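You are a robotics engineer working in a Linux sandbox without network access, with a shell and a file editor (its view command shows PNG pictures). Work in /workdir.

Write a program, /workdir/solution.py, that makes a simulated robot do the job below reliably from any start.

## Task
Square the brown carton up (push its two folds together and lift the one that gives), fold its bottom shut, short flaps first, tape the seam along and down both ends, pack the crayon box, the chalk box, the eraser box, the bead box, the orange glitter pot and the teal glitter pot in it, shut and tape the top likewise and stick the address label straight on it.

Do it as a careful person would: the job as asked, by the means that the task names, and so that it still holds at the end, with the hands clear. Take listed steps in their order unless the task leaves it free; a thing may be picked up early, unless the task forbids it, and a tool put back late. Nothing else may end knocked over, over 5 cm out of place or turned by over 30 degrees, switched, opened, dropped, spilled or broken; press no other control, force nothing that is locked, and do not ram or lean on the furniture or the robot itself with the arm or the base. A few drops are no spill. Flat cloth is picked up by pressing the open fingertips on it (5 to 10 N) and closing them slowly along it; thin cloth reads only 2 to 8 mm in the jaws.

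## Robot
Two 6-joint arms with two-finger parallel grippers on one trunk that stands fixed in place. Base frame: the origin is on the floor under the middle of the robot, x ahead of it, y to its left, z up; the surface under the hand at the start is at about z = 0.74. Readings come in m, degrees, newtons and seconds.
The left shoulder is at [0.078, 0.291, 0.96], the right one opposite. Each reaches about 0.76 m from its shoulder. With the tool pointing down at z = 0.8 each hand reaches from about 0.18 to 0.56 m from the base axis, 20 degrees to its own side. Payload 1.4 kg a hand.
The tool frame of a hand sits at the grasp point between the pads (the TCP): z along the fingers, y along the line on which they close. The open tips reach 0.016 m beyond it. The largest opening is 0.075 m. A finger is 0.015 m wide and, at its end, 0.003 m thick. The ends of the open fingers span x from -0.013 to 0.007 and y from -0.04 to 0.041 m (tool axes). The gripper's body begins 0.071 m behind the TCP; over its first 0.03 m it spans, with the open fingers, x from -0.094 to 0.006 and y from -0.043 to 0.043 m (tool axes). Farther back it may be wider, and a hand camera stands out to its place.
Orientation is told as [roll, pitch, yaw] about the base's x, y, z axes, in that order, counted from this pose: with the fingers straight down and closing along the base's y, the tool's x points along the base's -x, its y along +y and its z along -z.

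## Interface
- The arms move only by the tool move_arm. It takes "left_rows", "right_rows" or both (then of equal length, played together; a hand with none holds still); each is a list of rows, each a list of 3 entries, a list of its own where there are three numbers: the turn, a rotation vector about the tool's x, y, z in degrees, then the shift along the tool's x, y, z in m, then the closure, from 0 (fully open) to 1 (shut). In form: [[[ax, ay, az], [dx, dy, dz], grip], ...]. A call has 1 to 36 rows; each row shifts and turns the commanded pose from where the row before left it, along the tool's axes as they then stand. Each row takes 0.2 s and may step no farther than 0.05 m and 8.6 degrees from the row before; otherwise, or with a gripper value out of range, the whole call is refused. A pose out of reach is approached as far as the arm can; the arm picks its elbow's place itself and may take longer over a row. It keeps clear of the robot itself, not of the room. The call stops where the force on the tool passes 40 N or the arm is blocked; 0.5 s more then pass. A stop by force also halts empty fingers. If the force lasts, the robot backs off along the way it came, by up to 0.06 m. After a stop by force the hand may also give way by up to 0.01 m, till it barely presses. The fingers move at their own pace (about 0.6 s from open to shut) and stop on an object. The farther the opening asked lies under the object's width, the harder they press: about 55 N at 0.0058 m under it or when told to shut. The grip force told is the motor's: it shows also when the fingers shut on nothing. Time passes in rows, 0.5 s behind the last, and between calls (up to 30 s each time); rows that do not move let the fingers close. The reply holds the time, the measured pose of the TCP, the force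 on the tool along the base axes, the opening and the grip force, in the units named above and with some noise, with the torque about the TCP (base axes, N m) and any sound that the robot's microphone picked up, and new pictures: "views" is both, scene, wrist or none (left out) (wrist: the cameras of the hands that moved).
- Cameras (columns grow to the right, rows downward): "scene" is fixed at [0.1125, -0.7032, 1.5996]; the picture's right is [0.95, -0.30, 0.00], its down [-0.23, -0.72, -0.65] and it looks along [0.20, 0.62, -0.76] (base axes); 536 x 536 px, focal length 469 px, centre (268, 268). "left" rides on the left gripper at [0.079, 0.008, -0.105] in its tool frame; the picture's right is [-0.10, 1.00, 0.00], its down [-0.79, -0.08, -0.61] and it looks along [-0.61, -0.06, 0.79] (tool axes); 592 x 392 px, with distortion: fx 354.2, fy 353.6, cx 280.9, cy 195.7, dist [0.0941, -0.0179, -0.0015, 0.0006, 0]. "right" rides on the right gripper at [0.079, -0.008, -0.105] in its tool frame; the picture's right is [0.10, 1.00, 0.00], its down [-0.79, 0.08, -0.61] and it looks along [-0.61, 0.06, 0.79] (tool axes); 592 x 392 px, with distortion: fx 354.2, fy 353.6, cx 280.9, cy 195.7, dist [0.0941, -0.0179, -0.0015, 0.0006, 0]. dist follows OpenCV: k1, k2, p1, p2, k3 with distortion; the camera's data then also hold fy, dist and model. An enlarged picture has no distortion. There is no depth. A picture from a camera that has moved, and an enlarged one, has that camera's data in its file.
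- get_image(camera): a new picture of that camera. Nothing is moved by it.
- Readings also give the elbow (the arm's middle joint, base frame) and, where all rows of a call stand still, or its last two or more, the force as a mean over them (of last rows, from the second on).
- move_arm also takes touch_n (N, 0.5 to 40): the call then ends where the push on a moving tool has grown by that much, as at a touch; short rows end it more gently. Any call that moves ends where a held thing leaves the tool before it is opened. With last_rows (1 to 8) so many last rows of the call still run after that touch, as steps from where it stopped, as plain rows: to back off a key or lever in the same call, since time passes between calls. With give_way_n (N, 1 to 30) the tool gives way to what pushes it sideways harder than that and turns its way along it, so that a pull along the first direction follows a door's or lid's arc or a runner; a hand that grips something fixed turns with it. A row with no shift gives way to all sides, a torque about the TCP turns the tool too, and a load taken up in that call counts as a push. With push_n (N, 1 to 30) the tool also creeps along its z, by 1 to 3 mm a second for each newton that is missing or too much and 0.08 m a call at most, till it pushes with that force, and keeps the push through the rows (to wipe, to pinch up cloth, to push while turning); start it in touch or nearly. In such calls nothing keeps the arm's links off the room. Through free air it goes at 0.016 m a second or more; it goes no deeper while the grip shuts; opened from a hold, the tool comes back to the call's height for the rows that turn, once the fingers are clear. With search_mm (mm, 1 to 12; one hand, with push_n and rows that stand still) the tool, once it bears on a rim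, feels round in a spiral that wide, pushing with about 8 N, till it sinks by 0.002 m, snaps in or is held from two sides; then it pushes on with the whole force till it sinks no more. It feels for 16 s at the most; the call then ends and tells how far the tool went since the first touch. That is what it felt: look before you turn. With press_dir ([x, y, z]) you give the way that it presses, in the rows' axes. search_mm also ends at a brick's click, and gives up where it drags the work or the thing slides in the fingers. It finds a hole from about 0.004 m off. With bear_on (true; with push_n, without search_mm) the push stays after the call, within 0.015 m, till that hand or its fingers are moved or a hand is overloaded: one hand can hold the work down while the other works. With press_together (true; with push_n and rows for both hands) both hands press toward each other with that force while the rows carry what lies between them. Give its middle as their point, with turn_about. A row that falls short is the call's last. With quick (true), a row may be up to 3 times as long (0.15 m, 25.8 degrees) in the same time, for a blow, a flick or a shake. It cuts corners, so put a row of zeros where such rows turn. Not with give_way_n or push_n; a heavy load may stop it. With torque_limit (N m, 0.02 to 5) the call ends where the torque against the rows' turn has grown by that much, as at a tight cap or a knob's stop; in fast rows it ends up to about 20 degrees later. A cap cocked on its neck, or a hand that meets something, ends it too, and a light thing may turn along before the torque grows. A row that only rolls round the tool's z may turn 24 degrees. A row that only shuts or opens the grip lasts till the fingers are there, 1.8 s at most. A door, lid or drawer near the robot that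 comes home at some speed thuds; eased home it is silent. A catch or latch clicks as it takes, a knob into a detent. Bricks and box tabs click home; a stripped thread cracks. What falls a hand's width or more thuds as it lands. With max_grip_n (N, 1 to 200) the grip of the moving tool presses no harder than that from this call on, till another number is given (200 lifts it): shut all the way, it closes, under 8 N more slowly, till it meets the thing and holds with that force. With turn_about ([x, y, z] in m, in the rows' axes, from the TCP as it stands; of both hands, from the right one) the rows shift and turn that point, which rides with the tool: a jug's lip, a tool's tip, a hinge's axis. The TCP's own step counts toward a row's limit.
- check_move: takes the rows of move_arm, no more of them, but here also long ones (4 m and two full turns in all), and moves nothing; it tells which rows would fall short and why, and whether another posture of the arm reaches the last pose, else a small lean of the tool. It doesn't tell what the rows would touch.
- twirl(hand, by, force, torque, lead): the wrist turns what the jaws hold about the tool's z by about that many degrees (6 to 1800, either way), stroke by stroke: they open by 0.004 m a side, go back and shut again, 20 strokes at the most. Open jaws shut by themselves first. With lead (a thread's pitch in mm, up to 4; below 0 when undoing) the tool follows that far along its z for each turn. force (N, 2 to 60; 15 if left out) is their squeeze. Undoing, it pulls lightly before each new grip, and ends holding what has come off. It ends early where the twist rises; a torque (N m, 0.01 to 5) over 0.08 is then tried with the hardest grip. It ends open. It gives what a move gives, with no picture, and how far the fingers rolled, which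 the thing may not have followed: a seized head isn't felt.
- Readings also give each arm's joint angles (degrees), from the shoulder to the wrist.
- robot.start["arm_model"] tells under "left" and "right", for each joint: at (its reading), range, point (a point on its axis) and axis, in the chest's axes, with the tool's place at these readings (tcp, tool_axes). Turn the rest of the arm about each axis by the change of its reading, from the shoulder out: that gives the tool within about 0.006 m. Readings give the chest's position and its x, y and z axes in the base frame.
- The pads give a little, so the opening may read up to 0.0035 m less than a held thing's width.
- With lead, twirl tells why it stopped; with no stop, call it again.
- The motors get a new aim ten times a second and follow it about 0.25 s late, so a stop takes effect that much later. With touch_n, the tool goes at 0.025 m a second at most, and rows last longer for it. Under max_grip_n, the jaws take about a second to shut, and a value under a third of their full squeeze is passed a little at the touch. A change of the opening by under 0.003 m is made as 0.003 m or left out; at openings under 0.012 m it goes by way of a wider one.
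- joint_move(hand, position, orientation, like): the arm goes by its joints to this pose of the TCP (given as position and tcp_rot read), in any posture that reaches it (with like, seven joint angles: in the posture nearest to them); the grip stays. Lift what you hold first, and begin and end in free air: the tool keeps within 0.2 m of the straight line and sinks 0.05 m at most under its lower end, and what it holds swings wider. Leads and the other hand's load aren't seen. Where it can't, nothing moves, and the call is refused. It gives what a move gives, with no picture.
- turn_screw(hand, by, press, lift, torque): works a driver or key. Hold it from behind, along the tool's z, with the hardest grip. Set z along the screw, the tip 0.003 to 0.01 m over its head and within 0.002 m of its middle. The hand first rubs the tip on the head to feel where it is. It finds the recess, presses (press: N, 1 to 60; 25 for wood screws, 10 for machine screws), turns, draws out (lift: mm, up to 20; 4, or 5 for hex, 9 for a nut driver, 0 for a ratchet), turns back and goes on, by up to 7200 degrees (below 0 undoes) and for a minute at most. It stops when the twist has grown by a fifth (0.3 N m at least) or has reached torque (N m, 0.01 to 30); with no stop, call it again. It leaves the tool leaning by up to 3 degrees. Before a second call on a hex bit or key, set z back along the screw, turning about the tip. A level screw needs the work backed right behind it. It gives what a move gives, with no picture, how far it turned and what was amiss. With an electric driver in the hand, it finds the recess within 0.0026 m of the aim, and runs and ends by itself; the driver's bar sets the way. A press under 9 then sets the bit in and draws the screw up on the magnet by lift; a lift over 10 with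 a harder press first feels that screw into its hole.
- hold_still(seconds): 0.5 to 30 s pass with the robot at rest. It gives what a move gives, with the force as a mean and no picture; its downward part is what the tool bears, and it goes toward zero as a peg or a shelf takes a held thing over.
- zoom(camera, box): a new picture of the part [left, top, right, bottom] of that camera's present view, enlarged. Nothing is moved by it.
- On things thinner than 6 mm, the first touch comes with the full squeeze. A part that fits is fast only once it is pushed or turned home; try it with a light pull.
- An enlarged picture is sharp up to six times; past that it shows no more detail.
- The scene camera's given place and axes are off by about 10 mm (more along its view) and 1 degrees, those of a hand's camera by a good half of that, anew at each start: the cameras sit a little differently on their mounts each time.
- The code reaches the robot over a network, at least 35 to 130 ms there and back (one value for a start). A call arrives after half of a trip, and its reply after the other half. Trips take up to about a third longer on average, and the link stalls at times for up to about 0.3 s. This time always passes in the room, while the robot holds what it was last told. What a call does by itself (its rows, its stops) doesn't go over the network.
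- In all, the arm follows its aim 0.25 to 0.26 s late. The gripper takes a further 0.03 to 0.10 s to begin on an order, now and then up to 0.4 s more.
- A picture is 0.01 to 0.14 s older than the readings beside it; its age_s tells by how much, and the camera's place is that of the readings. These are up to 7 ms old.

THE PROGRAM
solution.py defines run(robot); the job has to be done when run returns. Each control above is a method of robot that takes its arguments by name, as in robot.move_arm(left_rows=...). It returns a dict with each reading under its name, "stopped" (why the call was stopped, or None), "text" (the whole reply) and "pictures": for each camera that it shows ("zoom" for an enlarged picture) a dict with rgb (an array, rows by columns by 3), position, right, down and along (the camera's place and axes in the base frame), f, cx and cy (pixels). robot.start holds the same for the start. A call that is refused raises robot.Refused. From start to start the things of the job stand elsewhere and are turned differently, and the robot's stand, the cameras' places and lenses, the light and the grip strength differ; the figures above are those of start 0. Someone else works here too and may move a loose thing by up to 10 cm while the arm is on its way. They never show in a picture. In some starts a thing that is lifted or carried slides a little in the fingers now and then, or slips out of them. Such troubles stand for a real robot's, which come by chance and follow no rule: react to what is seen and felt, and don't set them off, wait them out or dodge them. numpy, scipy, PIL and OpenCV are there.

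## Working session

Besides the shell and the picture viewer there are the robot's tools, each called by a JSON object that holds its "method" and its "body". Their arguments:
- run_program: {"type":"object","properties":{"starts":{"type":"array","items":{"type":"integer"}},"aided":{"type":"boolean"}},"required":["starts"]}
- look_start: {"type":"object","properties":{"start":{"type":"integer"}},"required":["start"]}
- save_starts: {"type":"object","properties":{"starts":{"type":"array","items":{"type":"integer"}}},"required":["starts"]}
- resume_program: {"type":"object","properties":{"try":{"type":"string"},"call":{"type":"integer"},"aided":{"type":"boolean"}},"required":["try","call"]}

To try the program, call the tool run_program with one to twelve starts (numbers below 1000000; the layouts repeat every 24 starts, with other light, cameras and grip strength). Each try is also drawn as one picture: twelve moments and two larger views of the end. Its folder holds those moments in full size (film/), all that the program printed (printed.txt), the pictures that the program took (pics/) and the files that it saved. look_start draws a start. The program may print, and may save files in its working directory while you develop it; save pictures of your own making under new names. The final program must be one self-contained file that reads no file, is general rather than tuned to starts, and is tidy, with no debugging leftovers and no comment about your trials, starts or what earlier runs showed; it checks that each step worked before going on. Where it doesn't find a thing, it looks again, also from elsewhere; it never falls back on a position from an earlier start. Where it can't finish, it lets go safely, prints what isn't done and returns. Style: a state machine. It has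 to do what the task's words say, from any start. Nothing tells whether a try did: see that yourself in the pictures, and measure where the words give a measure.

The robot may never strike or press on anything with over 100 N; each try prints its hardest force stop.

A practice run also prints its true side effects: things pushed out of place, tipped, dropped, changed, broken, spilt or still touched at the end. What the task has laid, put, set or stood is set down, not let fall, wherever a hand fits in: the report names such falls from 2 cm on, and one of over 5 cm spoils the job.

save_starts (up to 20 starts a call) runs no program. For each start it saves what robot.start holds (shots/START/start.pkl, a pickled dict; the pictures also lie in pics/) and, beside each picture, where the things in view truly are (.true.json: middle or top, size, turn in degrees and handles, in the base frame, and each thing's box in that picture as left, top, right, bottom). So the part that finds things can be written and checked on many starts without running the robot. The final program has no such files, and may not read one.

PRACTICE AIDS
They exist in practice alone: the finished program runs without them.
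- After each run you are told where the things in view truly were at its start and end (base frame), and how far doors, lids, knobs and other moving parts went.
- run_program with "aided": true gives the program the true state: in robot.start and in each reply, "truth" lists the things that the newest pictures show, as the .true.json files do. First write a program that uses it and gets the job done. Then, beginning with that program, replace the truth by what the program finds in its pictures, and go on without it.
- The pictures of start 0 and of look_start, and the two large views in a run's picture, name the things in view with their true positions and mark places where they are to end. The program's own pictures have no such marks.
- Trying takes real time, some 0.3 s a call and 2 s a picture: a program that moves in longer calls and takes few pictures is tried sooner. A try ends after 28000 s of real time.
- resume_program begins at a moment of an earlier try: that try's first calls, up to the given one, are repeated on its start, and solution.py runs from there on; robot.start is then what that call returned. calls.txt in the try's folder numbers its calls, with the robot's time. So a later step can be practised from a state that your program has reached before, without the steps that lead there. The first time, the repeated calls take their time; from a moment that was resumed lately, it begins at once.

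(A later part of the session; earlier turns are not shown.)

```bash
cd /workdir; python3 - <<'EOF'
exec(open('dev/ed.py').read())
sub('g2_flaps', ''', (74, .052, TOE, 27), (83, .052, TOE, 24), (90, .05, TOE, 22)])''', ''', (74, .052, TOE, 27), (83, .052, TOE, 24)])''')
sub('g2_flaps', '''        body.move(right=[(self.toe[-2].shifted(.015 * Z), FREE), self.toe[3]], speed=.1); dbg("off")
''', '''        body.move(right=[(self.toe[-2].shifted(.012 * Z), FREE), self.toe[3]], speed=.1); dbg("off")
''')
sub('g2_flaps', '''dbg("foot")
''', '''dbg("foot")
        if body.right.lag[2] > .014:
            raise Trouble("the short flaps do not go down")
''')
sub('g2_flaps', '''dbg("68")
''', '''dbg("68")
        if norm(body.left.lag) > .018:
            raise Trouble("the left flap does not turn")
''')
sub('g2_flaps', '''if (body.right.tip - self.pin[1] @ TIP)[2] > .011:''', '''if abs(body.right.lag[2]) > .012:''')
sub('g2_flaps', '''        lag = body.left.tip - way[-1][0] @ TIP
        if norm(lag) < .02 and lag[2] < .011:''', '''        if norm(body.left.lag) < .02 and body.left.lag[2] < .012:''')
sub('b_arm', '''    def angles(self, pose):''', '''    @property
    def lag(self):
        return self.tip - self.aimed @ TIP

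    def angles(self, pose):''')
sub('d_body', '''; dbg("bear")''', '''; arms("bear", [hand])''')
sub('d_body', '''spin=20); dbg("clamp")''', '''spin=20); arms("clamp")''')
EOF
cat > dev/y1.py <<'EOF'
SNAPS = True
def experiment(job, body):
    drive(job, (), 2)
EOF
dev/b.sh dev/y1.py
```

```text
(no output)
```

{"method": "run_program", "body": {"starts": [26,41,29,33,45,25], "aided": true}}

```text
start 26: the program ran to its end; ended at 401 s after 221 calls; force stops 1, the hardest at 40 N; side effects: none; picture: runs/129_start26/film.png
truly, at the start (base frame, m): brown carton middle [0.333, 0.212, 0.742], turned -61.0 degrees; crayon box middle [0.295, 0.417, 0.75], turned -59.0 degrees; brown carton inside top [0.299, 0.193, 0.818], turned -61.0 degrees; chalk box middle [0.506, 0.414, 0.752], turned 155.0 degrees; eraser box middle [0.546, 0.533, 0.754], turned 162.0 degrees; bead box middle [0.392, 0.407, 0.755], turned -84.0 degrees; orange glitter pot middle [0.451, 0.524, 0.761], turned 104.0 degrees; teal glitter pot middle [0.529, 0.222, 0.761], turned -93.0 degrees; address label middle [0.281, -0.347, 0.815], turned -81.0 degrees; brown carton back bottom flap middle [0.332, 0.04, 0.751], turned to 0.0 degrees (shut 90.0, open 0.0); brown carton back wall middle [0.405, 0.08, 0.751], turned to 178.0 degrees (shut 90.0, open 0.0); brown carton front bottom flap middle [0.26, 0.172, 0.742], turned to 0.0 degrees (shut 90.0, open 0.0); brown carton left bottom flap middle [0.249, 0.2, 0.748], turned to 0.0 degrees (shut 90.0, open 0.0); brown carton left wall middle [0.319, 0.238, 0.748], turned to 2.0 degrees (shut 90.0, open 0.0); brown carton back top flap middle [0.479, 0.121, 0.751], turned to 0.0 degrees (shut 90.0, open 0.0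); red tape gun middle [0.42, -0.154, 0.769], turned 0.0 degrees
truly, at the end (base frame, m): brown carton middle [0.366, 0.174, 0.742], turned -65.0 degrees; crayon box middle [0.359, 0.505, 0.75], turned 36.0 degrees; brown carton inside top [0.33, 0.158, 0.818], turned -65.0 degrees; chalk box middle [0.506, 0.414, 0.752], turned 155.0 degrees; eraser box middle [0.546, 0.533, 0.754], turned 162.0 degrees; bead box middle [0.395, 0.407, 0.755], turned -79.0 degrees; orange glitter pot middle [0.451, 0.524, 0.761], turned 104.0 degrees; teal glitter pot middle [0.529, 0.222, 0.761], turned -93.0 degrees; address label middle [0.281, -0.347, 0.815], turned -81.0 degrees; label feeder middle [0.306, -0.343, 0.777], turned -81.0 degrees; brown carton left top flap middle [0.415, 0.257, 0.798], turned to 0.9 degrees (shut 90.0, open 0.0); brown carton left wall middle [0.343, 0.223, 0.799], turned to 45.8 degrees (shut 90.0, open 0.0); brown carton left bottom flap middle [0.27, 0.19, 0.799], turned to 0.0 degrees (shut 90.0, open 0.0); red tape gun middle [0.455, -0.435, 0.769], turned 44.0 degrees
truly, parts that move: brown carton back bottom flap turns from 90 (shut) to 0 (open) degrees: 0 at the start, 0 to 0 on the way, 0 at the end; brown carton back wall turns from 90 (shut) to 0 (open) degrees: 178 at the start, 79.7 to 178 on the way, 134.2 at the end; brown carton front bottom flap turns from 90 (shut) to 0 (open) degrees: 0 at the start, 0 to 0 on the way, 0 at the end; brown carton left bottom flap turns from 90 (shut) to 0 (open) degrees: 0 at the start, 0 to 0 on the way, 0 at the end; brown carton left wall turns from 90 (shut) to 0 (open) degrees: 2 at the start, 2 to 100.3 on the way, 45.8 at the end; brown carton back top flap turns from 90 (shut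) to 0 (open) degrees: 0 at the start, 0 to 0 on the way, 0 at the end; brown carton left top flap turns from 90 (shut) to 0 (open) degrees: 0 at the start, 0 to 0.9 on the way, 0.9 at the end; brown carton front top flap turns from 90 (shut) to 0 (open) degrees: 0 at the start, 0 to 0 on the way, 0 at the end
square: stopped in row 16 (left hand): the force on the tool passed its limit at 40 N (the readings are from
square: the flat carton is not to be seen
square: the flat carton is not to be seen
state square todo 11

start 41: the program ran to its end; ended at 648 s after 357 calls; force stops 0; side effects: none; picture: runs/129_start41/film.png
truly, at the start (base frame, m): brown carton middle [0.477, 0.149, 0.742], turned -80.0 degrees; crayon box middle [0.633, 0.484, 0.75], turned -71.0 degrees; brown carton inside top [0.438, 0.142, 0.818], turned -80.0 degrees; chalk box middle [0.479, 0.43, 0.752], turned 157.0 degrees; eraser box middle [0.731, 0.28, 0.754], turned -61.0 degrees; bead box middle [0.498, 0.554, 0.755], turned 47.0 degrees; orange glitter pot middle [0.759, 0.502, 0.761], turned -142.0 degrees; teal glitter pot middle [0.58, 0.362, 0.761], turned -72.0 degrees; address label middle [0.518, -0.378, 0.815], turned -65.0 degrees; brown carton back bottom flap middle [0.422, -0.014, 0.751], turned to 0.0 degrees (shut 90.0, open 0.0); brown carton right bottom flap middle [0.431, -0.043, 0.744], turned to -0.0 degrees (shut 90.0, open 0.0); brown carton front bottom flap middle [0.395, 0.134, 0.742], turned to 0.0 degrees (shut 90.0, open 0.0); brown carton left bottom flap middle [0.393, 0.164, 0.748], turned to 0.0 degrees (shut 90.0, open 0.0); brown carton back wall middle [0.504, 0.001, 0.751], turned to 178.0 degrees (shut 90.0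, open 0.0); brown carton left wall middle [0.472, 0.178, 0.748], turned to 2.0 degrees (shut 90.0, open 0.0); brown carton back top flap middle [0.587, 0.016, 0.751], turned to 0.0 degrees (shut 90.0, open 0.0)
truly, at the end (base frame, m): brown carton middle [0.392, -0.182, 0.861], turned -44.0 degrees; crayon box middle [0.633, 0.484, 0.75], turned -71.0 degrees; brown carton inside top [0.445, -0.126, 0.901], turned -44.0 degrees; chalk box middle [0.479, 0.43, 0.752], turned 157.0 degrees; eraser box middle [0.731, 0.28, 0.754], turned -61.0 degrees; bead box middle [0.498, 0.554, 0.755], turned 47.0 degrees; orange glitter pot middle [0.759, 0.502, 0.761], turned -142.0 degrees; teal glitter pot middle [0.58, 0.362, 0.761], turned -72.0 degrees; address label middle [0.518, -0.378, 0.815], turned -65.0 degrees; red tape gun middle [0.407, -0.477, 0.769], turned -90.0 degrees
truly, parts that move: brown carton back bottom flap turns from 90 (shut) to 0 (open) degrees: 0 at the start, -5.7 to 68.8 on the way, 38.4 at the end; brown carton right bottom flap turns from 90 (shut) to 0 (open) degrees: -0 at the start, -0.8 to 113.5 on the way, 86.2 at the end; brown carton front bottom flap turns from 90 (shut) to 0 (open) degrees: 0 at the start, -0.9 to 40.3 on the way, 40.1 at the end; brown carton left bottom flap turns from 90 (shut) to 0 (open) degrees: 0 at the start, -0.1 to 127.2 on the way, 86.4 at the end; brown carton back wall turns from 90 (shut) to 0 (open) degrees: 178 at the start, 49.1 to 178 on the way, 90.5 at the end; brown carton left wall turns from 90 (shut) to 0 (open) degrees: 2 at the start, 2 to 130.9 on the way, 89.5 at the end; brown carton back top flap turns from 90 (shut) to 0 (open) degrees: 0 at the start, -14.9 to 0.8 on the way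, -7.1 at the end; brown carton left top flap turns from 90 (shut) to 0 (open) degrees: 0 at the start, 0 to 0.1 on the way, 0.1 at the end
tape: the flaps are not shut
fold: the left flap does not go down
loop ('centre', 10)
state centre todo 10

start 29: the program ran to its end; ended at 1711 s after 913 calls; force stops 1, the hardest at 40 N; side effects: none; picture: runs/129_start29/film.png
truly, at the start (base frame, m): brown carton middle [0.463, 0.15, 0.742], turned -110.0 degrees; crayon box middle [0.489, 0.375, 0.75], turned 166.0 degrees; brown carton inside top [0.425, 0.164, 0.818], turned -110.0 degrees; chalk box middle [0.501, 0.574, 0.752], turned 168.0 degrees; eraser box middle [0.637, 0.462, 0.754], turned 22.0 degrees; bead box middle [0.387, 0.498, 0.755], turned 129.0 degrees; orange glitter pot middle [0.613, 0.331, 0.761], turned 131.0 degrees; teal glitter pot middle [0.723, 0.272, 0.761], turned 57.0 degrees; address label middle [0.466, -0.358, 0.815], turned -74.0 degrees; brown carton back bottom flap middle [0.333, 0.038, 0.751], turned to 0.0 degrees (shut 90.0, open 0.0); brown carton back wall middle [0.412, 0.009, 0.751], turned to 178.0 degrees (shut 90.0, open 0.0); brown carton front bottom flap middle [0.384, 0.179, 0.742], turned to 0.0 degrees (shut 90.0, open 0.0); brown carton back top flap middle [0.491, -0.019, 0.751], turned to 0.0 degrees (shut 90.0, open 0.0); brown carton left bottom flap middle [0.398, 0.206, 0.748], turned to 0.0 degrees (shut 90.0, open 0.0); brown carton left wall middle [0.473, 0.179, 0.748], turned to 2.0 degrees (shut 90.0, open 0.0); brown carton front top flap middle [0.541, 0.122, 0.742], turned to 0.0 degrees (shut 90.0, open 0.0)
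truly, at the end (base frame, m): brown carton middle [0.42, -0.128, 0.787], turned 143.0 degrees; crayon box middle [0.488, -0.118, 0.757], turned 143.0 degrees; brown carton inside top [0.466, -0.067, 0.748], turned 143.0 degrees; chalk box middle [0.528, -0.071, 0.759], turned 146.0 degrees; eraser box middle [0.504, -0.127, 0.781], turned -37.0 degrees; bead box middle [0.537, -0.087, 0.786], turned 147.0 degrees; orange glitter pot middle [0.394, -0.043, 0.768], turned 97.0 degrees; teal glitter pot middle [0.723, 0.272, 0.761], turned 57.0 degrees; address label middle [0.466, -0.358, 0.815], turned -74.0 degrees; red tape gun middle [0.338, -0.41, 0.769], turned -79.0 degrees
truly, parts that move: brown carton back bottom flap turns from 90 (shut) to 0 (open) degrees: 0 at the start, -9.4 to 90.3 on the way, 90 at the end; brown carton back wall turns from 90 (shut) to 0 (open) degrees: 178 at the start, 90.5 to 178 on the way, 92.6 at the end; brown carton front bottom flap turns from 90 (shut) to 0 (open) degrees: 0 at the start, -1.1 to 90.3 on the way, 90 at the end; brown carton back top flap turns from 90 (shut) to 0 (open) degrees: 0 at the start, -1.4 to 2.6 on the way, -0.8 at the end; brown carton left bottom flap turns from 90 (shut) to 0 (open) degrees: 0 at the start, -0.1 to 105 on the way, 89.7 at the end; brown carton left wall turns from 90 (shut) to 0 (open) degrees: 2 at the start, 2 to 89.5 on the way, 87.4 at the end; brown carton front top flap turns from 90 (shut) to 0 (open) degrees: 0 at the start, -0.1 to 1.4 on the way, 0.8 at the end; brown carton left top flap turns from 90 (shut) to 0 (open) degrees: 0 at the start, -5.2 to 0.1 on the way, -1.4 at the end
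square: stopped in row 9 (right hand): the force on the tool passed its limit at 40 N (the readings are from
loop ('pack', 4)
state pack todo 4

start 33: the program ran to its end; ended at 309 s after 177 calls; force stops 0; side effects: none; picture: runs/129_start33/film.png
truly, at the start (base frame, m): brown carton middle [0.471, 0.166, 0.742], turned -114.0 degrees; crayon box middle [0.312, 0.285, 0.75], turned -48.0 degrees; brown carton inside top [0.435, 0.182, 0.818], turned -114.0 degrees; chalk box middle [0.359, 0.392, 0.752], turned 163.0 degrees; eraser box middle [0.479, 0.35, 0.754], turned -1.0 degrees; bead box middle [0.451, 0.453, 0.755], turned 99.0 degrees; orange glitter pot middle [0.652, 0.13, 0.761], turned -167.0 degrees; teal glitter pot middle [0.654, 0.313, 0.761], turned -139.0 degrees; address label middle [0.345, -0.392, 0.815], turned -108.0 degrees; brown carton back bottom flap middle [0.335, 0.062, 0.751], turned to 0.0 degrees (shut 90.0, open 0.0); brown carton back wall middle [0.411, 0.029, 0.751], turned to 178.0 degrees (shut 90.0, open 0.0); brown carton front bottom flap middle [0.395, 0.2, 0.742], turned to 0.0 degrees (shut 90.0, open 0.0); brown carton back top flap middle [0.488, -0.005, 0.751], turned to 0.0 degrees (shut 90.0, open 0.0); brown carton left bottom flap middle [0.41, 0.226, 0.748], turned to 0.0 degrees (shut 90.0, open 0.0); brown carton left wall middle [0.483, 0.194, 0.748], turned to 2.0 degrees (shut 90.0, open 0.0); brown carton front top flap middle [0.548, 0.132, 0.742], turned to 0.0 degrees (shut 90.0, open 0.0)
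truly, at the end (base frame, m): brown carton middle [0.528, 0.204, 0.742], turned -123.0 degrees; crayon box middle [0.363, 0.29, 0.75], turned -50.0 degrees; brown carton inside top [0.495, 0.226, 0.818], turned -123.0 degrees; chalk box middle [0.359, 0.392, 0.752], turned 163.0 degrees; eraser box middle [0.528, 0.378, 0.754], turned -21.0 degrees; bead box middle [0.451, 0.453, 0.755], turned 99.0 degrees; orange glitter pot middle [0.652, 0.13, 0.761], turned -167.0 degrees; teal glitter pot middle [0.654, 0.313, 0.761], turned -139.0 degrees; address label middle [0.345, -0.392, 0.815], turned -108.0 degrees; red tape gun middle [0.29, -0.557, 0.769], turned 19.0 degrees; label feeder middle [0.37, -0.4, 0.777], turned -108.0 degrees; brown carton left bottom flap middle [0.484, 0.284, 0.786], turned to 0.0 degrees (shut 90.0, open 0.0); brown carton front bottom flap middle [0.458, 0.25, 0.742], turned to -0.0 degrees (shut 90.0, open 0.0)
truly, parts that move: brown carton back bottom flap turns from 90 (shut) to 0 (open) degrees: 0 at the start, 0 to 0 on the way, 0 at the end; brown carton back wall turns from 90 (shut) to 0 (open) degrees: 178 at the start, 115.5 to 178 on the way, 147.2 at the end; brown carton front bottom flap turns from 90 (shut) to 0 (open) degrees: 0 at the start, 0 to 0.3 on the way, -0 at the end; brown carton back top flap turns from 90 (shut) to 0 (open) degrees: 0 at the start, 0 to 0 on the way, 0 at the end; brown carton left bottom flap turns from 90 (shut) to 0 (open) degrees: 0 at the start, 0 to 0 on the way, 0 at the end; brown carton left wall turns from 90 (shut) to 0 (open) degrees: 2 at the start, 2 to 64.5 on the way, 32.8 at the end; brown carton front top flap turns from 90 (shut) to 0 (open) degrees: 0 at the start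, 0 to 0.7 on the way, 0.7 at the end; brown carton left top flap turns from 90 (shut) to 0 (open) degrees: 0 at the start, 0 to 0 on the way, 0 at the end
stand_up: the left arm cannot reach
stand_up: left hand out of reach, approached as far as the arm can: row 4 (row 4: the arm would meet the robot
stand_up: left hand out of reach, approached as far as the arm can: row 5 (row 5: the arm would meet the robot
state stand_up todo 11

start 45: the program ran to its end; ended at 277 s after 166 calls; force stops 0; side effects: none; picture: runs/129_start45/film.png
truly, at the start (base frame, m): brown carton middle [0.468, 0.076, 0.742], turned -69.0 degrees; crayon box middle [0.48, 0.329, 0.75], turned -127.0 degrees; brown carton inside top [0.431, 0.062, 0.818], turned -69.0 degrees; chalk box middle [0.35, 0.299, 0.752], turned 71.0 degrees; eraser box middle [0.38, 0.424, 0.754], turned -1.0 degrees; bead box middle [0.481, 0.427, 0.755], turned -170.0 degrees; orange glitter pot middle [0.632, 0.346, 0.761], turned 46.0 degrees; teal glitter pot middle [0.661, 0.439, 0.761], turned -41.0 degrees; address label middle [0.44, -0.421, 0.815], turned -94.0 degrees; brown carton front bottom flap middle [0.39, 0.046, 0.742], turned to 0.0 degrees (shut 90.0, open 0.0); brown carton left bottom flap middle [0.382, 0.075, 0.748], turned to 0.0 degrees (shut 90.0, open 0.0); brown carton back bottom flap middle [0.443, -0.094, 0.751], turned to 0.0 degrees (shut 90.0, open 0.0); brown carton right bottom flap middle [0.458, -0.121, 0.744], turned to -0.0 degrees (shut 90.0, open 0.0); brown carton left wall middle [0.457, 0.104, 0.748], turned to 2.0 degrees (shut 90.0, open 0.0); brown carton back wall middle [0.522, -0.064, 0.751], turned to 178.0 degrees (shut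 90.0, open 0.0); brown carton left top flap middle [0.532, 0.133, 0.748], turned to 0.0 degrees (shut 90.0, open 0.0)
truly, at the end (base frame, m): brown carton middle [0.468, 0.076, 0.742], turned -69.0 degrees; crayon box middle [0.48, 0.329, 0.75], turned -127.0 degrees; brown carton inside top [0.431, 0.062, 0.818], turned -69.0 degrees; chalk box middle [0.35, 0.299, 0.752], turned 71.0 degrees; eraser box middle [0.38, 0.424, 0.754], turned -1.0 degrees; bead box middle [0.481, 0.427, 0.755], turned -170.0 degrees; orange glitter pot middle [0.632, 0.346, 0.761], turned 46.0 degrees; teal glitter pot middle [0.661, 0.439, 0.761], turned -41.0 degrees; address label middle [0.44, -0.421, 0.815], turned -94.0 degrees; label feeder middle [0.466, -0.423, 0.777], turned -94.0 degrees
truly, parts that move: brown carton front bottom flap turns from 90 (shut) to 0 (open) degrees: 0 at the start, 0 to 0 on the way, 0 at the end; brown carton left bottom flap turns from 90 (shut) to 0 (open) degrees: 0 at the start, 0 to 0 on the way, 0 at the end; brown carton back bottom flap turns from 90 (shut) to 0 (open) degrees: 0 at the start, 0 to 0 on the way, 0 at the end; brown carton right bottom flap turns from 90 (shut) to 0 (open) degrees: -0 at the start, -0 to -0 on the way, -0 at the end; brown carton left wall turns from 90 (shut) to 0 (open) degrees: 2 at the start, 2 to 2 on the way, 2 at the end; brown carton back wall turns from 90 (shut) to 0 (open) degrees: 178 at the start, 178 to 178 on the way, 178 at the end; brown carton left top flap turns from 90 (shut) to 0 (open) degrees: 0 at the start, 0 to 0 on the way, 0 at the end; brown carton front top flap turns from 90 (shut) to 0 (open) degrees: 0 at the start, 0 to 0 on the way, 0 at the end
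survey: not to be seen: orange glitter pot
survey: not to be seen: orange glitter pot
survey: not to be seen: orange glitter pot
state survey todo 10

start 25: the program ran to its end; ended at 950 s after 478 calls; force stops 0; side effects: none; picture: runs/129_start25/film.png
truly, at the start (base frame, m): brown carton middle [0.44, 0.002, 0.742], turned -26.0 degrees; crayon box middle [0.404, 0.368, 0.75], turned -170.0 degrees; brown carton inside top [0.423, -0.033, 0.818], turned -26.0 degrees; chalk box middle [0.745, 0.254, 0.752], turned -130.0 degrees; eraser box middle [0.515, 0.347, 0.754], turned -71.0 degrees; bead box middle [0.466, 0.203, 0.755], turned 23.0 degrees; orange glitter pot middle [0.365, 0.236, 0.761], turned -97.0 degrees; teal glitter pot middle [0.307, 0.358, 0.761], turned 37.0 degrees; address label middle [0.484, -0.483, 0.815], turned -86.0 degrees; brown carton left bottom flap middle [0.378, -0.056, 0.748], turned to 0.0 degrees (shut 90.0, open 0.0); brown carton front bottom flap middle [0.403, -0.073, 0.742], turned to 0.0 degrees (shut 90.0, open 0.0); brown carton left wall middle [0.413, 0.016, 0.748], turned to 2.0 degrees (shut 90.0, open 0.0); brown carton left top flap middle [0.448, 0.087, 0.748], turned to 0.0 degrees (shut 90.0, open 0.0); brown carton front top flap middle [0.477, 0.078, 0.742], turned to 0.0 degrees (shut 90.0, open 0.0); brown carton back bottom flap middle [0.538, -0.139, 0.751], turned to 0.0 degrees (shut 90.0, open 0.0); red tape gun middle [0.483, -0.25, 0.769], turned -2.0 degrees
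truly, at the end (base frame, m): brown carton middle [0.419, -0.11, 0.787], turned 150.0 degrees; crayon box middle [0.404, 0.368, 0.75], turned -170.0 degrees; brown carton inside top [0.458, -0.044, 0.748], turned 150.0 degrees; chalk box middle [0.745, 0.254, 0.752], turned -130.0 degrees; eraser box middle [0.515, 0.347, 0.754], turned -71.0 degrees; bead box middle [0.454, 0.283, 0.755], turned -4.0 degrees; orange glitter pot middle [0.372, 0.261, 0.761], turned -105.0 degrees; teal glitter pot middle [0.307, 0.358, 0.761], turned 37.0 degrees; address label middle [0.484, -0.483, 0.815], turned -86.0 degrees; red tape gun middle [0.273, -0.532, 0.769], turned 45.0 degrees; label feeder middle [0.51, -0.481, 0.777], turned -86.0 degrees
truly, parts that move: brown carton left bottom flap turns from 90 (shut) to 0 (open) degrees: 0 at the start, -0.1 to 115.5 on the way, 89.8 at the end; brown carton front bottom flap turns from 90 (shut) to 0 (open) degrees: 0 at the start, 0 to 90.3 on the way, 90.1 at the end; brown carton left wall turns from 90 (shut) to 0 (open) degrees: 2 at the start, 2 to 132.5 on the way, 87.6 at the end; brown carton left top flap turns from 90 (shut) to 0 (open) degrees: 0 at the start, -1.4 to 0.4 on the way, -1.4 at the end; brown carton front top flap turns from 90 (shut) to 0 (open) degrees: 0 at the start, 0 to 27.7 on the way, 12 at the end; brown carton back bottom flap turns from 90 (shut) to 0 (open) degrees: 0 at the start, -7.3 to 90.3 on the way, 90.1 at the end; brown carton back top flap turns from 90 (shut) to 0 (open) degrees: 0 at the start, -0.2 to 6.9 on the way, 1.4 at the end; brown carton back wall turns from 90 (shut) to 0 (open) degrees: 178 at the start, 47.5 to 178 on the way, 92.4 at the end
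turn: the flap is not between the jaws
loop ('turn', 9)
state turn todo 9
```

```bash
cd /workdir; dev/s.sh 129
```

```text
--- 129_start25: find_carton#0 calibrate#14 survey#89 shift_gun#94 make_room#116 make_room#137 make_room#157 place_flat#158 place_flat#179 square#180 stand_up#196 true_up#207 crease#221 centre#237 fold#237 tape#301 check_tape#366 turn#376 turn#412 turn#433 turn#457 turn#478 
  tape seen [1. 1. 1.]
TROUBLE turn the flap is not between the jaws @turn:2926>stand:1427
end #478 t950 wall 967 ['pack the crayon box', 'pack the chalk box', 'pack the eraser box', 'pack the bead box', 'pack the orange glitter pot', 'pack the teal glitter pot', 'fold the top shut and tape
  #432 t814 move_arm !!  heard: thud
--- 129_start26: find_carton#0 calibrate#14 survey#89 shift_gun#94 make_room#115 make_room#135 place_flat#136 square#137 square#155 square#188 square#221 
TROUBLE square stopped in row 16 (left hand): the force on the tool passed its limit at 40 N  @square:2834>open:1367>move:689>play:640
TROUBLE square the flat carton is not to be seen @square:2832>flat:2519
TROUBLE square the flat carton is not to be seen @square:2832>flat:2519
end #221 t401 wall 366 ['square the carton up', 'fold the bottom shut and tape it', 'pack the crayon box', 'pack the chalk box', 'pack the eraser box', 'pack the bead box', 'pack the orange glitter po
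  #147 t225 move_arm !! stopped in row 16 (left hand): the force on the tool passed its limit at 40 N (the readings are from after
--- 129_start29: find_carton#0 calibrate#14 survey#84 shift_gun#89 make_room#110 place_flat#110 square#111 square#129 place_flat#132 square#133 stand_up#149 true_up#160 crease#175 crease#193 centre#210 fold#210 tape#278 check_tape#343 centre#362 tape#362 check_tape#438 centre#457 tape#457 check_tape#531 turn#541 turn#577 turn#597 centre#619 pack#619 centre#674 pack#674 centre#728 pack#728 centre#783 pack#783 centre#838 pack#838 centre#869 pack#869 pack#880 pack#891 pack#902 pack#913 
TROUBLE square stopped in row 9 (right hand): the force on the tool passed its limit at 40 N  @square:2832>pop:1355>move:689>play:640
  tape seen [0.88 1.   1.  ]
  tape seen [0.88 1.   1.  ]
  tape seen [1. 1. 1.]
end #913 t1711 wall 1621 ['pack the teal glitter pot', 'fold the top shut and tape it', 'stick the label on', 'put the tape gun back']
  #119 t189 move_arm !! stopped in row 9 (right hand): the force on the tool passed its limit at 40 N (the readings are from after
--- 129_start33: find_carton#0 calibrate#14 survey#85 shift_gun#90 make_room#111 make_room#133 place_flat#134 square#135 stand_up#151 stand_up#158 stand_up#167 stand_up#177 
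TROUBLE stand_up the left arm cannot reach @stand_up:2846>stand:1424>approach:913>travel:887
TROUBLE stand_up left hand out of reach, approached as far as the arm can: row 4 (row 4: the arm would meet the robot @stand_up:2846>stand:1424>approach:913>travel:892>follow:909>play:640
TROUBLE stand_up left hand out of reach, approached as far as the arm can: row 5 (row 5: the arm would meet the robot @stand_up:2846>stand:1424>approach:913>travel:892>follow:909>play:640
end #177 t309 wall 305 ['square the carton up', 'fold the bottom shut and tape it', 'pack the crayon box', 'pack the chalk box', 'pack the eraser box', 'pack the bead box', 'pack the orange glitter po
  #161 t271 move_arm !!  left hand out of reach, approached as far as the arm can: row 4 (row 4: the arm would meet the robot's bo
  #170 t296 move_arm !!  left hand out of reach, approached as far as the arm can: row 5 (row 5: the arm would meet the robot's bo
  #172 t297 move_arm !!  left hand out of reach, approached as far as the arm can: row 1 (row 1: the arm would meet the robot's bo
--- 129_start41: find_carton#0 calibrate#15 survey#85 shift_gun#90 make_room#112 place_flat#112 square#113 stand_up#129 true_up#140 crease#156 crease#174 centre#191 fold#191 tape#256 review#285 centre#294 centre#309 centre#323 fold#323 review#348 centre#357 
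TROUBLE tape the flaps are not shut @tape:2900
TROUBLE fold the left flap does not go down @fold:2878>left_flap:1654
end #357 t648 wall 729 ['fold the bottom shut and tape it', 'pack the crayon box', 'pack the chalk box', 'pack the eraser box', 'pack the bead box', 'pack the orange glitter pot', 'pack the teal glitt
--- 129_start45: find_carton#0 calibrate#15 survey#85 survey#112 survey#139 survey#166 
TROUBLE survey not to be seen: orange glitter pot @survey:2737
TROUBLE survey not to be seen: orange glitter pot @survey:2737
TROUBLE survey not to be seen: orange glitter pot @survey:2737
end #166 t277 wall 230 ['square the carton up', 'fold the bottom shut and tape it', 'pack the crayon box', 'pack the chalk box', 'pack the eraser box', 'pack the bead box', 'pack the orange glitter po
```

```bash
cd /workdir
W=200 dev/r.sh 129_start26 136 160 | sed 's/ L([-0-9,]*)//g'; echo; W=200 dev/r.sh 129_start29 110 150 | sed 's/ L([-0-9,]*)//g'; echo; W=200 dev/r.sh 129_start33 134 160| sed 's/ L([-0-9,]*)//g'
```

```text
== place_flat #136 t201 wall 195
   #137 flat (364,146) -61.1
== square #137 t201 wall 195
   #140 flat (364,146) -61.1
#145 t218 pressed 366.0 l (281,301,747) e(7,-7,3) r(-2,-1,1) f(8,-12,0) w0 F15 | r (455,-21,749) e(-1,-2,4) r(-1,0,-1) f(-8,16,-4) w11 F17
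#146 t221 lifted 356.9 l (284,304,743) e(10,-4,0) r(-1,-2,1) f(7,-13,0) w0 F15 | r (444,-9,808) e(-7,2,4) r(1,2,0) f(-8,15,-2) w11 F17
  #147 t225 move_arm !! stopped in row 16 (left hand): the force on the tool passed its limit at 40 N (the readings are from after the stop); the commanded pose is now the measured one stopped in row 
#147 t225 trouble l (301,261,743) e(0,0,0) r(0,0,0) f(0,0,0) w0 F1 | r (390,92,895) e(0,0,0) r(0,0,0) f(0,0,0) w0 F2
   #148 trouble T(358,180,819) 27 tilt90 
TROUBLE square stopped in row 16 (left hand): the force on the tool passed its limit at 40 N (the readings are from @square:2834>open:1367>move:689>play:640
== square #155 t239 wall 240

== make_room #110 t173 wall 167
== place_flat #110 t173 wall 168
   #111 flat (440,81) -109.4
== square #111 t173 wall 168
   #114 flat (440,81) -109.4
  #119 t189 move_arm !! stopped in row 9 (right hand): the force on the tool passed its limit at 40 N (the readings are from after the stop); the commanded pose is now the measured one stopped in row 
#119 t189 trouble l (491,235,746) e(0,0,0) r(0,0,0) f(0,0,0) w0 F1 | r (369,-112,745) e(0,0,0) r(0,0,0) f(0,0,0) w12 F3
   #120 trouble T(428,75,710) -11 tilt79 
TROUBLE square stopped in row 9 (right hand): the force on the tool passed its limit at 40 N (the readings are from @square:2832>pop:1355>move:689>play:640
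== square #129 t205 wall 195
   #132 flat (433,63) -109.2
== place_flat #132 t215 wall 203
   #133 flat (433,63) -109.2
== square #133 t215 wall 204
   #136 flat (433,63) -109.2
#141 t230 pressed 368.1 l (491,227,742) e(-3,-10,0) r(1,0,-1) f(-6,-15,2) w0 F18 | r (368,-120,743) e(-3,-5,0) r(-1,1,-1) f(8,22,-7) w8 F24
#142 t232 lifted 317.1 l (486,227,742) e(-7,-11,0) r(0,1,-1) f(-6,-16,0) w0 F13 | r (405,-53,868) e(31,52,66) r(15,-8,3) f(5,12,-5) w10 F11
#144 at 105 l (468,177,743) e(-4,0,-1) r1 f(0,-1,2) w0 | r (409,1,879) e(-3,-5,-11) r2 f(0,2,-3) w0 T(445,101,866) -24 tilt88 
#147 at 134 l (508,284,833) e(-3,-2,-9) r1 f(0,2,3) w0 | r (427,56,834) e(-8,-14,-18) r4 f(0,2,-3) w0 T(460,128,772) -4 tilt82 
#149 opened l (508,284,833) e(-2,-2,-8) r1 f(0,2,3) w0 | r (387,-79,940) e(5,2,-3) r1 f(-2,-3,4) w0 T(468,138,790) -12 tilt88 
== stand_up #149 t244 wall 235

== place_flat #134 t211 wall 207
   #135 flat (443,99) -113.1
== square #135 t211 wall 208
   #138 flat (443,99) -113.1
#143 t228 pressed 367.6 l (515,261,741) e(-1,-8,-2) r(-1,0,0) f(-7,-14,1) w0 F18 | r (369,-77,743) e(-1,-2,0) r(-1,0,-1) f(7,17,-5) w10 F20
#144 t231 lifted 335.5 l (514,261,741) e(-1,-8,-2) r(-1,0,0) f(-7,-14,0) w0 F17 | r (392,-33,846) e(19,32,44) r(10,-5,2) f(7,15,-7) w12 F13
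#146 at 105 l (486,208,746) e(-4,-2,1) r1 f(-1,0,2) w0 | r (415,39,879) e(-4,-4,-11) r1 f(0,1,-3) w0 T(457,123,879) -31 tilt86 
#149 at 134 l (532,314,834) e(-4,-2,-8) r1 f(-1,1,3) w0 | r (438,93,833) e(-7,-12,-19) r4 f(0,1,-3) w0 T(473,154,778) -32 tilt88 
#151 opened l (532,315,835) e(-3,-1,-7) r1 f(0,1,2) w0 | r (385,-42,938) e(2,1,-5) r1 f(-2,-4,5) w0 T(481,173,785) -24 tilt90 
== stand_up #151 t242 wall 240
   #153 carton (479,174,799) -114 th206 (-2,2,16,18) o0.95 c1.88 s0.99 | 
  stand (25, 15, -1, 15, -0.02) -5
#153 t247 trouble l (533,315,836) e(-3,-1,-6) r(0,1,0) f(0,1,2) w0 F4 | r (131,-602,933) e(0,1,-1) r(0,-1,0) f(-1,0,2) w0 F7
   #154 trouble T(482,171,768) -23 tilt89 
TROUBLE stand_up the left arm cannot reach @stand_up:2846>stand:1424>approach:913>travel:887
== stand_up #158 t258 wall 255
   #159 carton (476,166,789) -114 th218 (0,0,16,-9) o0.97 c1.91 s1.00 | 
  stand (35, 15, -1, 15, 0.02) 3
```

```bash
cd /workdir; for d in 129_start25 129_start41 123_start0 123_start2 123_start12; do echo $d; grep -h "pressed\|lifted\|at 105\|at 134\|squaring rooms" runs/$d/log.txt | sed 's/ L([-0-9,]*)//g' | cut -c1-190; done; ls runs/129_start33/s01[3-5]* runs/129_start26/s01[345]*
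```

```text
129_start25
  squaring rooms (-169,18)
#188 t311 pressed 364.4 l (446,166,741) e(3,-5,0) r(0,-1,0) f(4,-14,1) w0 F18 | r (532,-187,747) e(-4,2,2) r(-1,1,0) f(-3,16,-2) w11 F19
#189 t314 lifted 349.4 l (447,167,741) e(4,-5,0) r(0,-1,0) f(4,-14,0) w0 F16 | r (527,-162,824) e(-7,17,20) r(4,1,1) f(-3,15,-4) w11 F16
#191 at 105 l (465,121,741) e(6,12,-2) r2 f(1,-5,0) w0 | r (495,-56,894) e(-9,10,2) r3 f(1,1,-5) w0 T(490,34,818) 11 tilt90  Kw:77 Lw:103 Rw:103 in (455,10,820) -79.0
#194 at 134 l (426,222,836) e(-4,1,-4) r1 f(-1,1,2) w0 | r (480,6,860) e(-7,7,5) r2 f(2,1,-6) w0 T(481,66,799) 12 tilt90  Kw:48 Lw:132 Rw:132 in (453,8,818) -78.0
129_start41
  squaring rooms (12)
#121 t184 pressed 363.3 l (456,234,745) e(-2,-20,4) r(-3,0,-1) f(2,-12,1) w0 F12 | r (523,-123,749) e(-1,-10,4) r(0,1,-1) f(0,22,-10) w11 F22
#122 t186 lifted 351.8 l (456,244,742) e(-1,-10,1) r(-1,0,0) f(3,-15,0) w0 F14 | r (529,-91,824) e(8,13,20) r(4,-2,1) f(-3,16,-3) w11 F17
#124 at 105 l (470,204,741) e(1,14,-2) r2 f(1,-6,-1) w0 | r (494,16,896) e(-7,4,4) r2 f(2,3,-5) w0 T(491,112,819) 7 tilt90  Kw:80 Lw:100 Rw:100 in (454,95,820) -82.0
#127 at 134 l (447,303,835) e(-2,-1,-5) r1 f(0,2,3) w0 | r (484,87,863) e(-5,9,8) r2 f(2,1,-6) w0 T(483,148,800) 10 tilt90  Kw:49 Lw:131 Rw:131 in (452,94,818) -81.0
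123_start0
  squaring rooms (-188,16)
#188 t305 pressed 365.8 l (365,160,741) e(3,-3,0) r(0,-1,0) f(5,-15,0) w0 F17 | r (448,-196,747) e(-4,3,3) r(0,1,1) f(-3,17,-2) w11 F16
#189 t308 lifted 349.0 l (366,160,741) e(4,-2,0) r(0,-1,0) f(5,-15,-1) w0 F17 | r (436,-171,826) e(-13,19,23) r(6,4,0) f(-3,17,-5) w11 F17
#190 t311 at 105 l (386,110,741) e(8,10,-2) r(1,-1,2) f(1,-7,-1) w0 F7 | r (418,-70,894) e(-4,5,3) r(1,1,1) f(1,2,-5) w0 F6
#192 t315 at 134 l (349,211,839) e(-1,-1,0) r(-1,0,0) f(0,2,1) w0 F4 | r (402,-3,860) e(-3,7,6) r(2,1,0) f(1,1,-7) w0 F6
123_start2
  squaring rooms (16)
#143 t207 pressed 365.9 l (280,302,745) e(4,-7,2) r(-2,-1,1) f(8,-13,0) w0 F16 | r (454,-19,749) e(-3,-1,4) r(-1,1,0) f(-7,17,-6) w11 F18
#144 t209 lifted 354.8 l (280,302,744) e(4,-7,1) r(-1,-1,1) f(8,-13,0) w0 F15 | r (447,-3,815) e(-6,7,11) r(2,1,1) f(-8,15,-3) w11 F18
#145 t213 at 105 l (304,258,743) e(-3,6,-2) r(1,1,0) f(2,-5,-2) w0 F4 | r (387,96,895) e(-9,4,3) r(1,2,1) f(1,3,-6) w0 F4
#147 t217 at 134 l (254,353,839) e(3,0,-3) r(0,0,0) f(0,3,6) w0 F3 | r (355,155,860) e(-8,4,6) r(1,2,1) f(2,3,-7) w0 F7
123_start12
  squaring rooms (-2,15)
#182 t286 pressed 364.5 l (425,292,740) e(-3,-11,-1) r(-1,0,-1) f(0,-14,2) w0 F17 | r (417,-73,746) e(3,-4,3) r(-1,-1,0) f(1,20,-6) w11 F20
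#183 t289 lifted 353.7 l (425,292,740) e(-3,-11,-1) r(-1,1,-1) f(0,-14,2) w0 F17 | r (414,-54,813) e(0,5,11) r(2,0,0) f(1,19,-4) w11 F18
#184 t293 at 105 l (427,245,741) e(1,8,-2) r(1,0,0) f(0,-3,1) w0 F6 | r (414,58,894) e(-5,0,4) r(1,0,1) f(0,2,-5) w0 F8
#186 t297 at 134 l (429,352,834) e(-1,-2,-6) r(0,1,0) f(0,2,4) w0 F3 | r (420,128,864) e(-1,3,12) r(2,0,0) f(0,1,-7) w0 F7
runs/129_start26/s0148_trouble.jpg
runs/129_start33/s0146_at_105.jpg
runs/129_start33/s0149_at_134.jpg
runs/129_start33/s0151_opened.jpg
runs/129_start33/s0153_stand_up0.jpg
runs/129_start33/s0154_trouble.jpg
runs/129_start33/s0159_stand_up0.jpg
```

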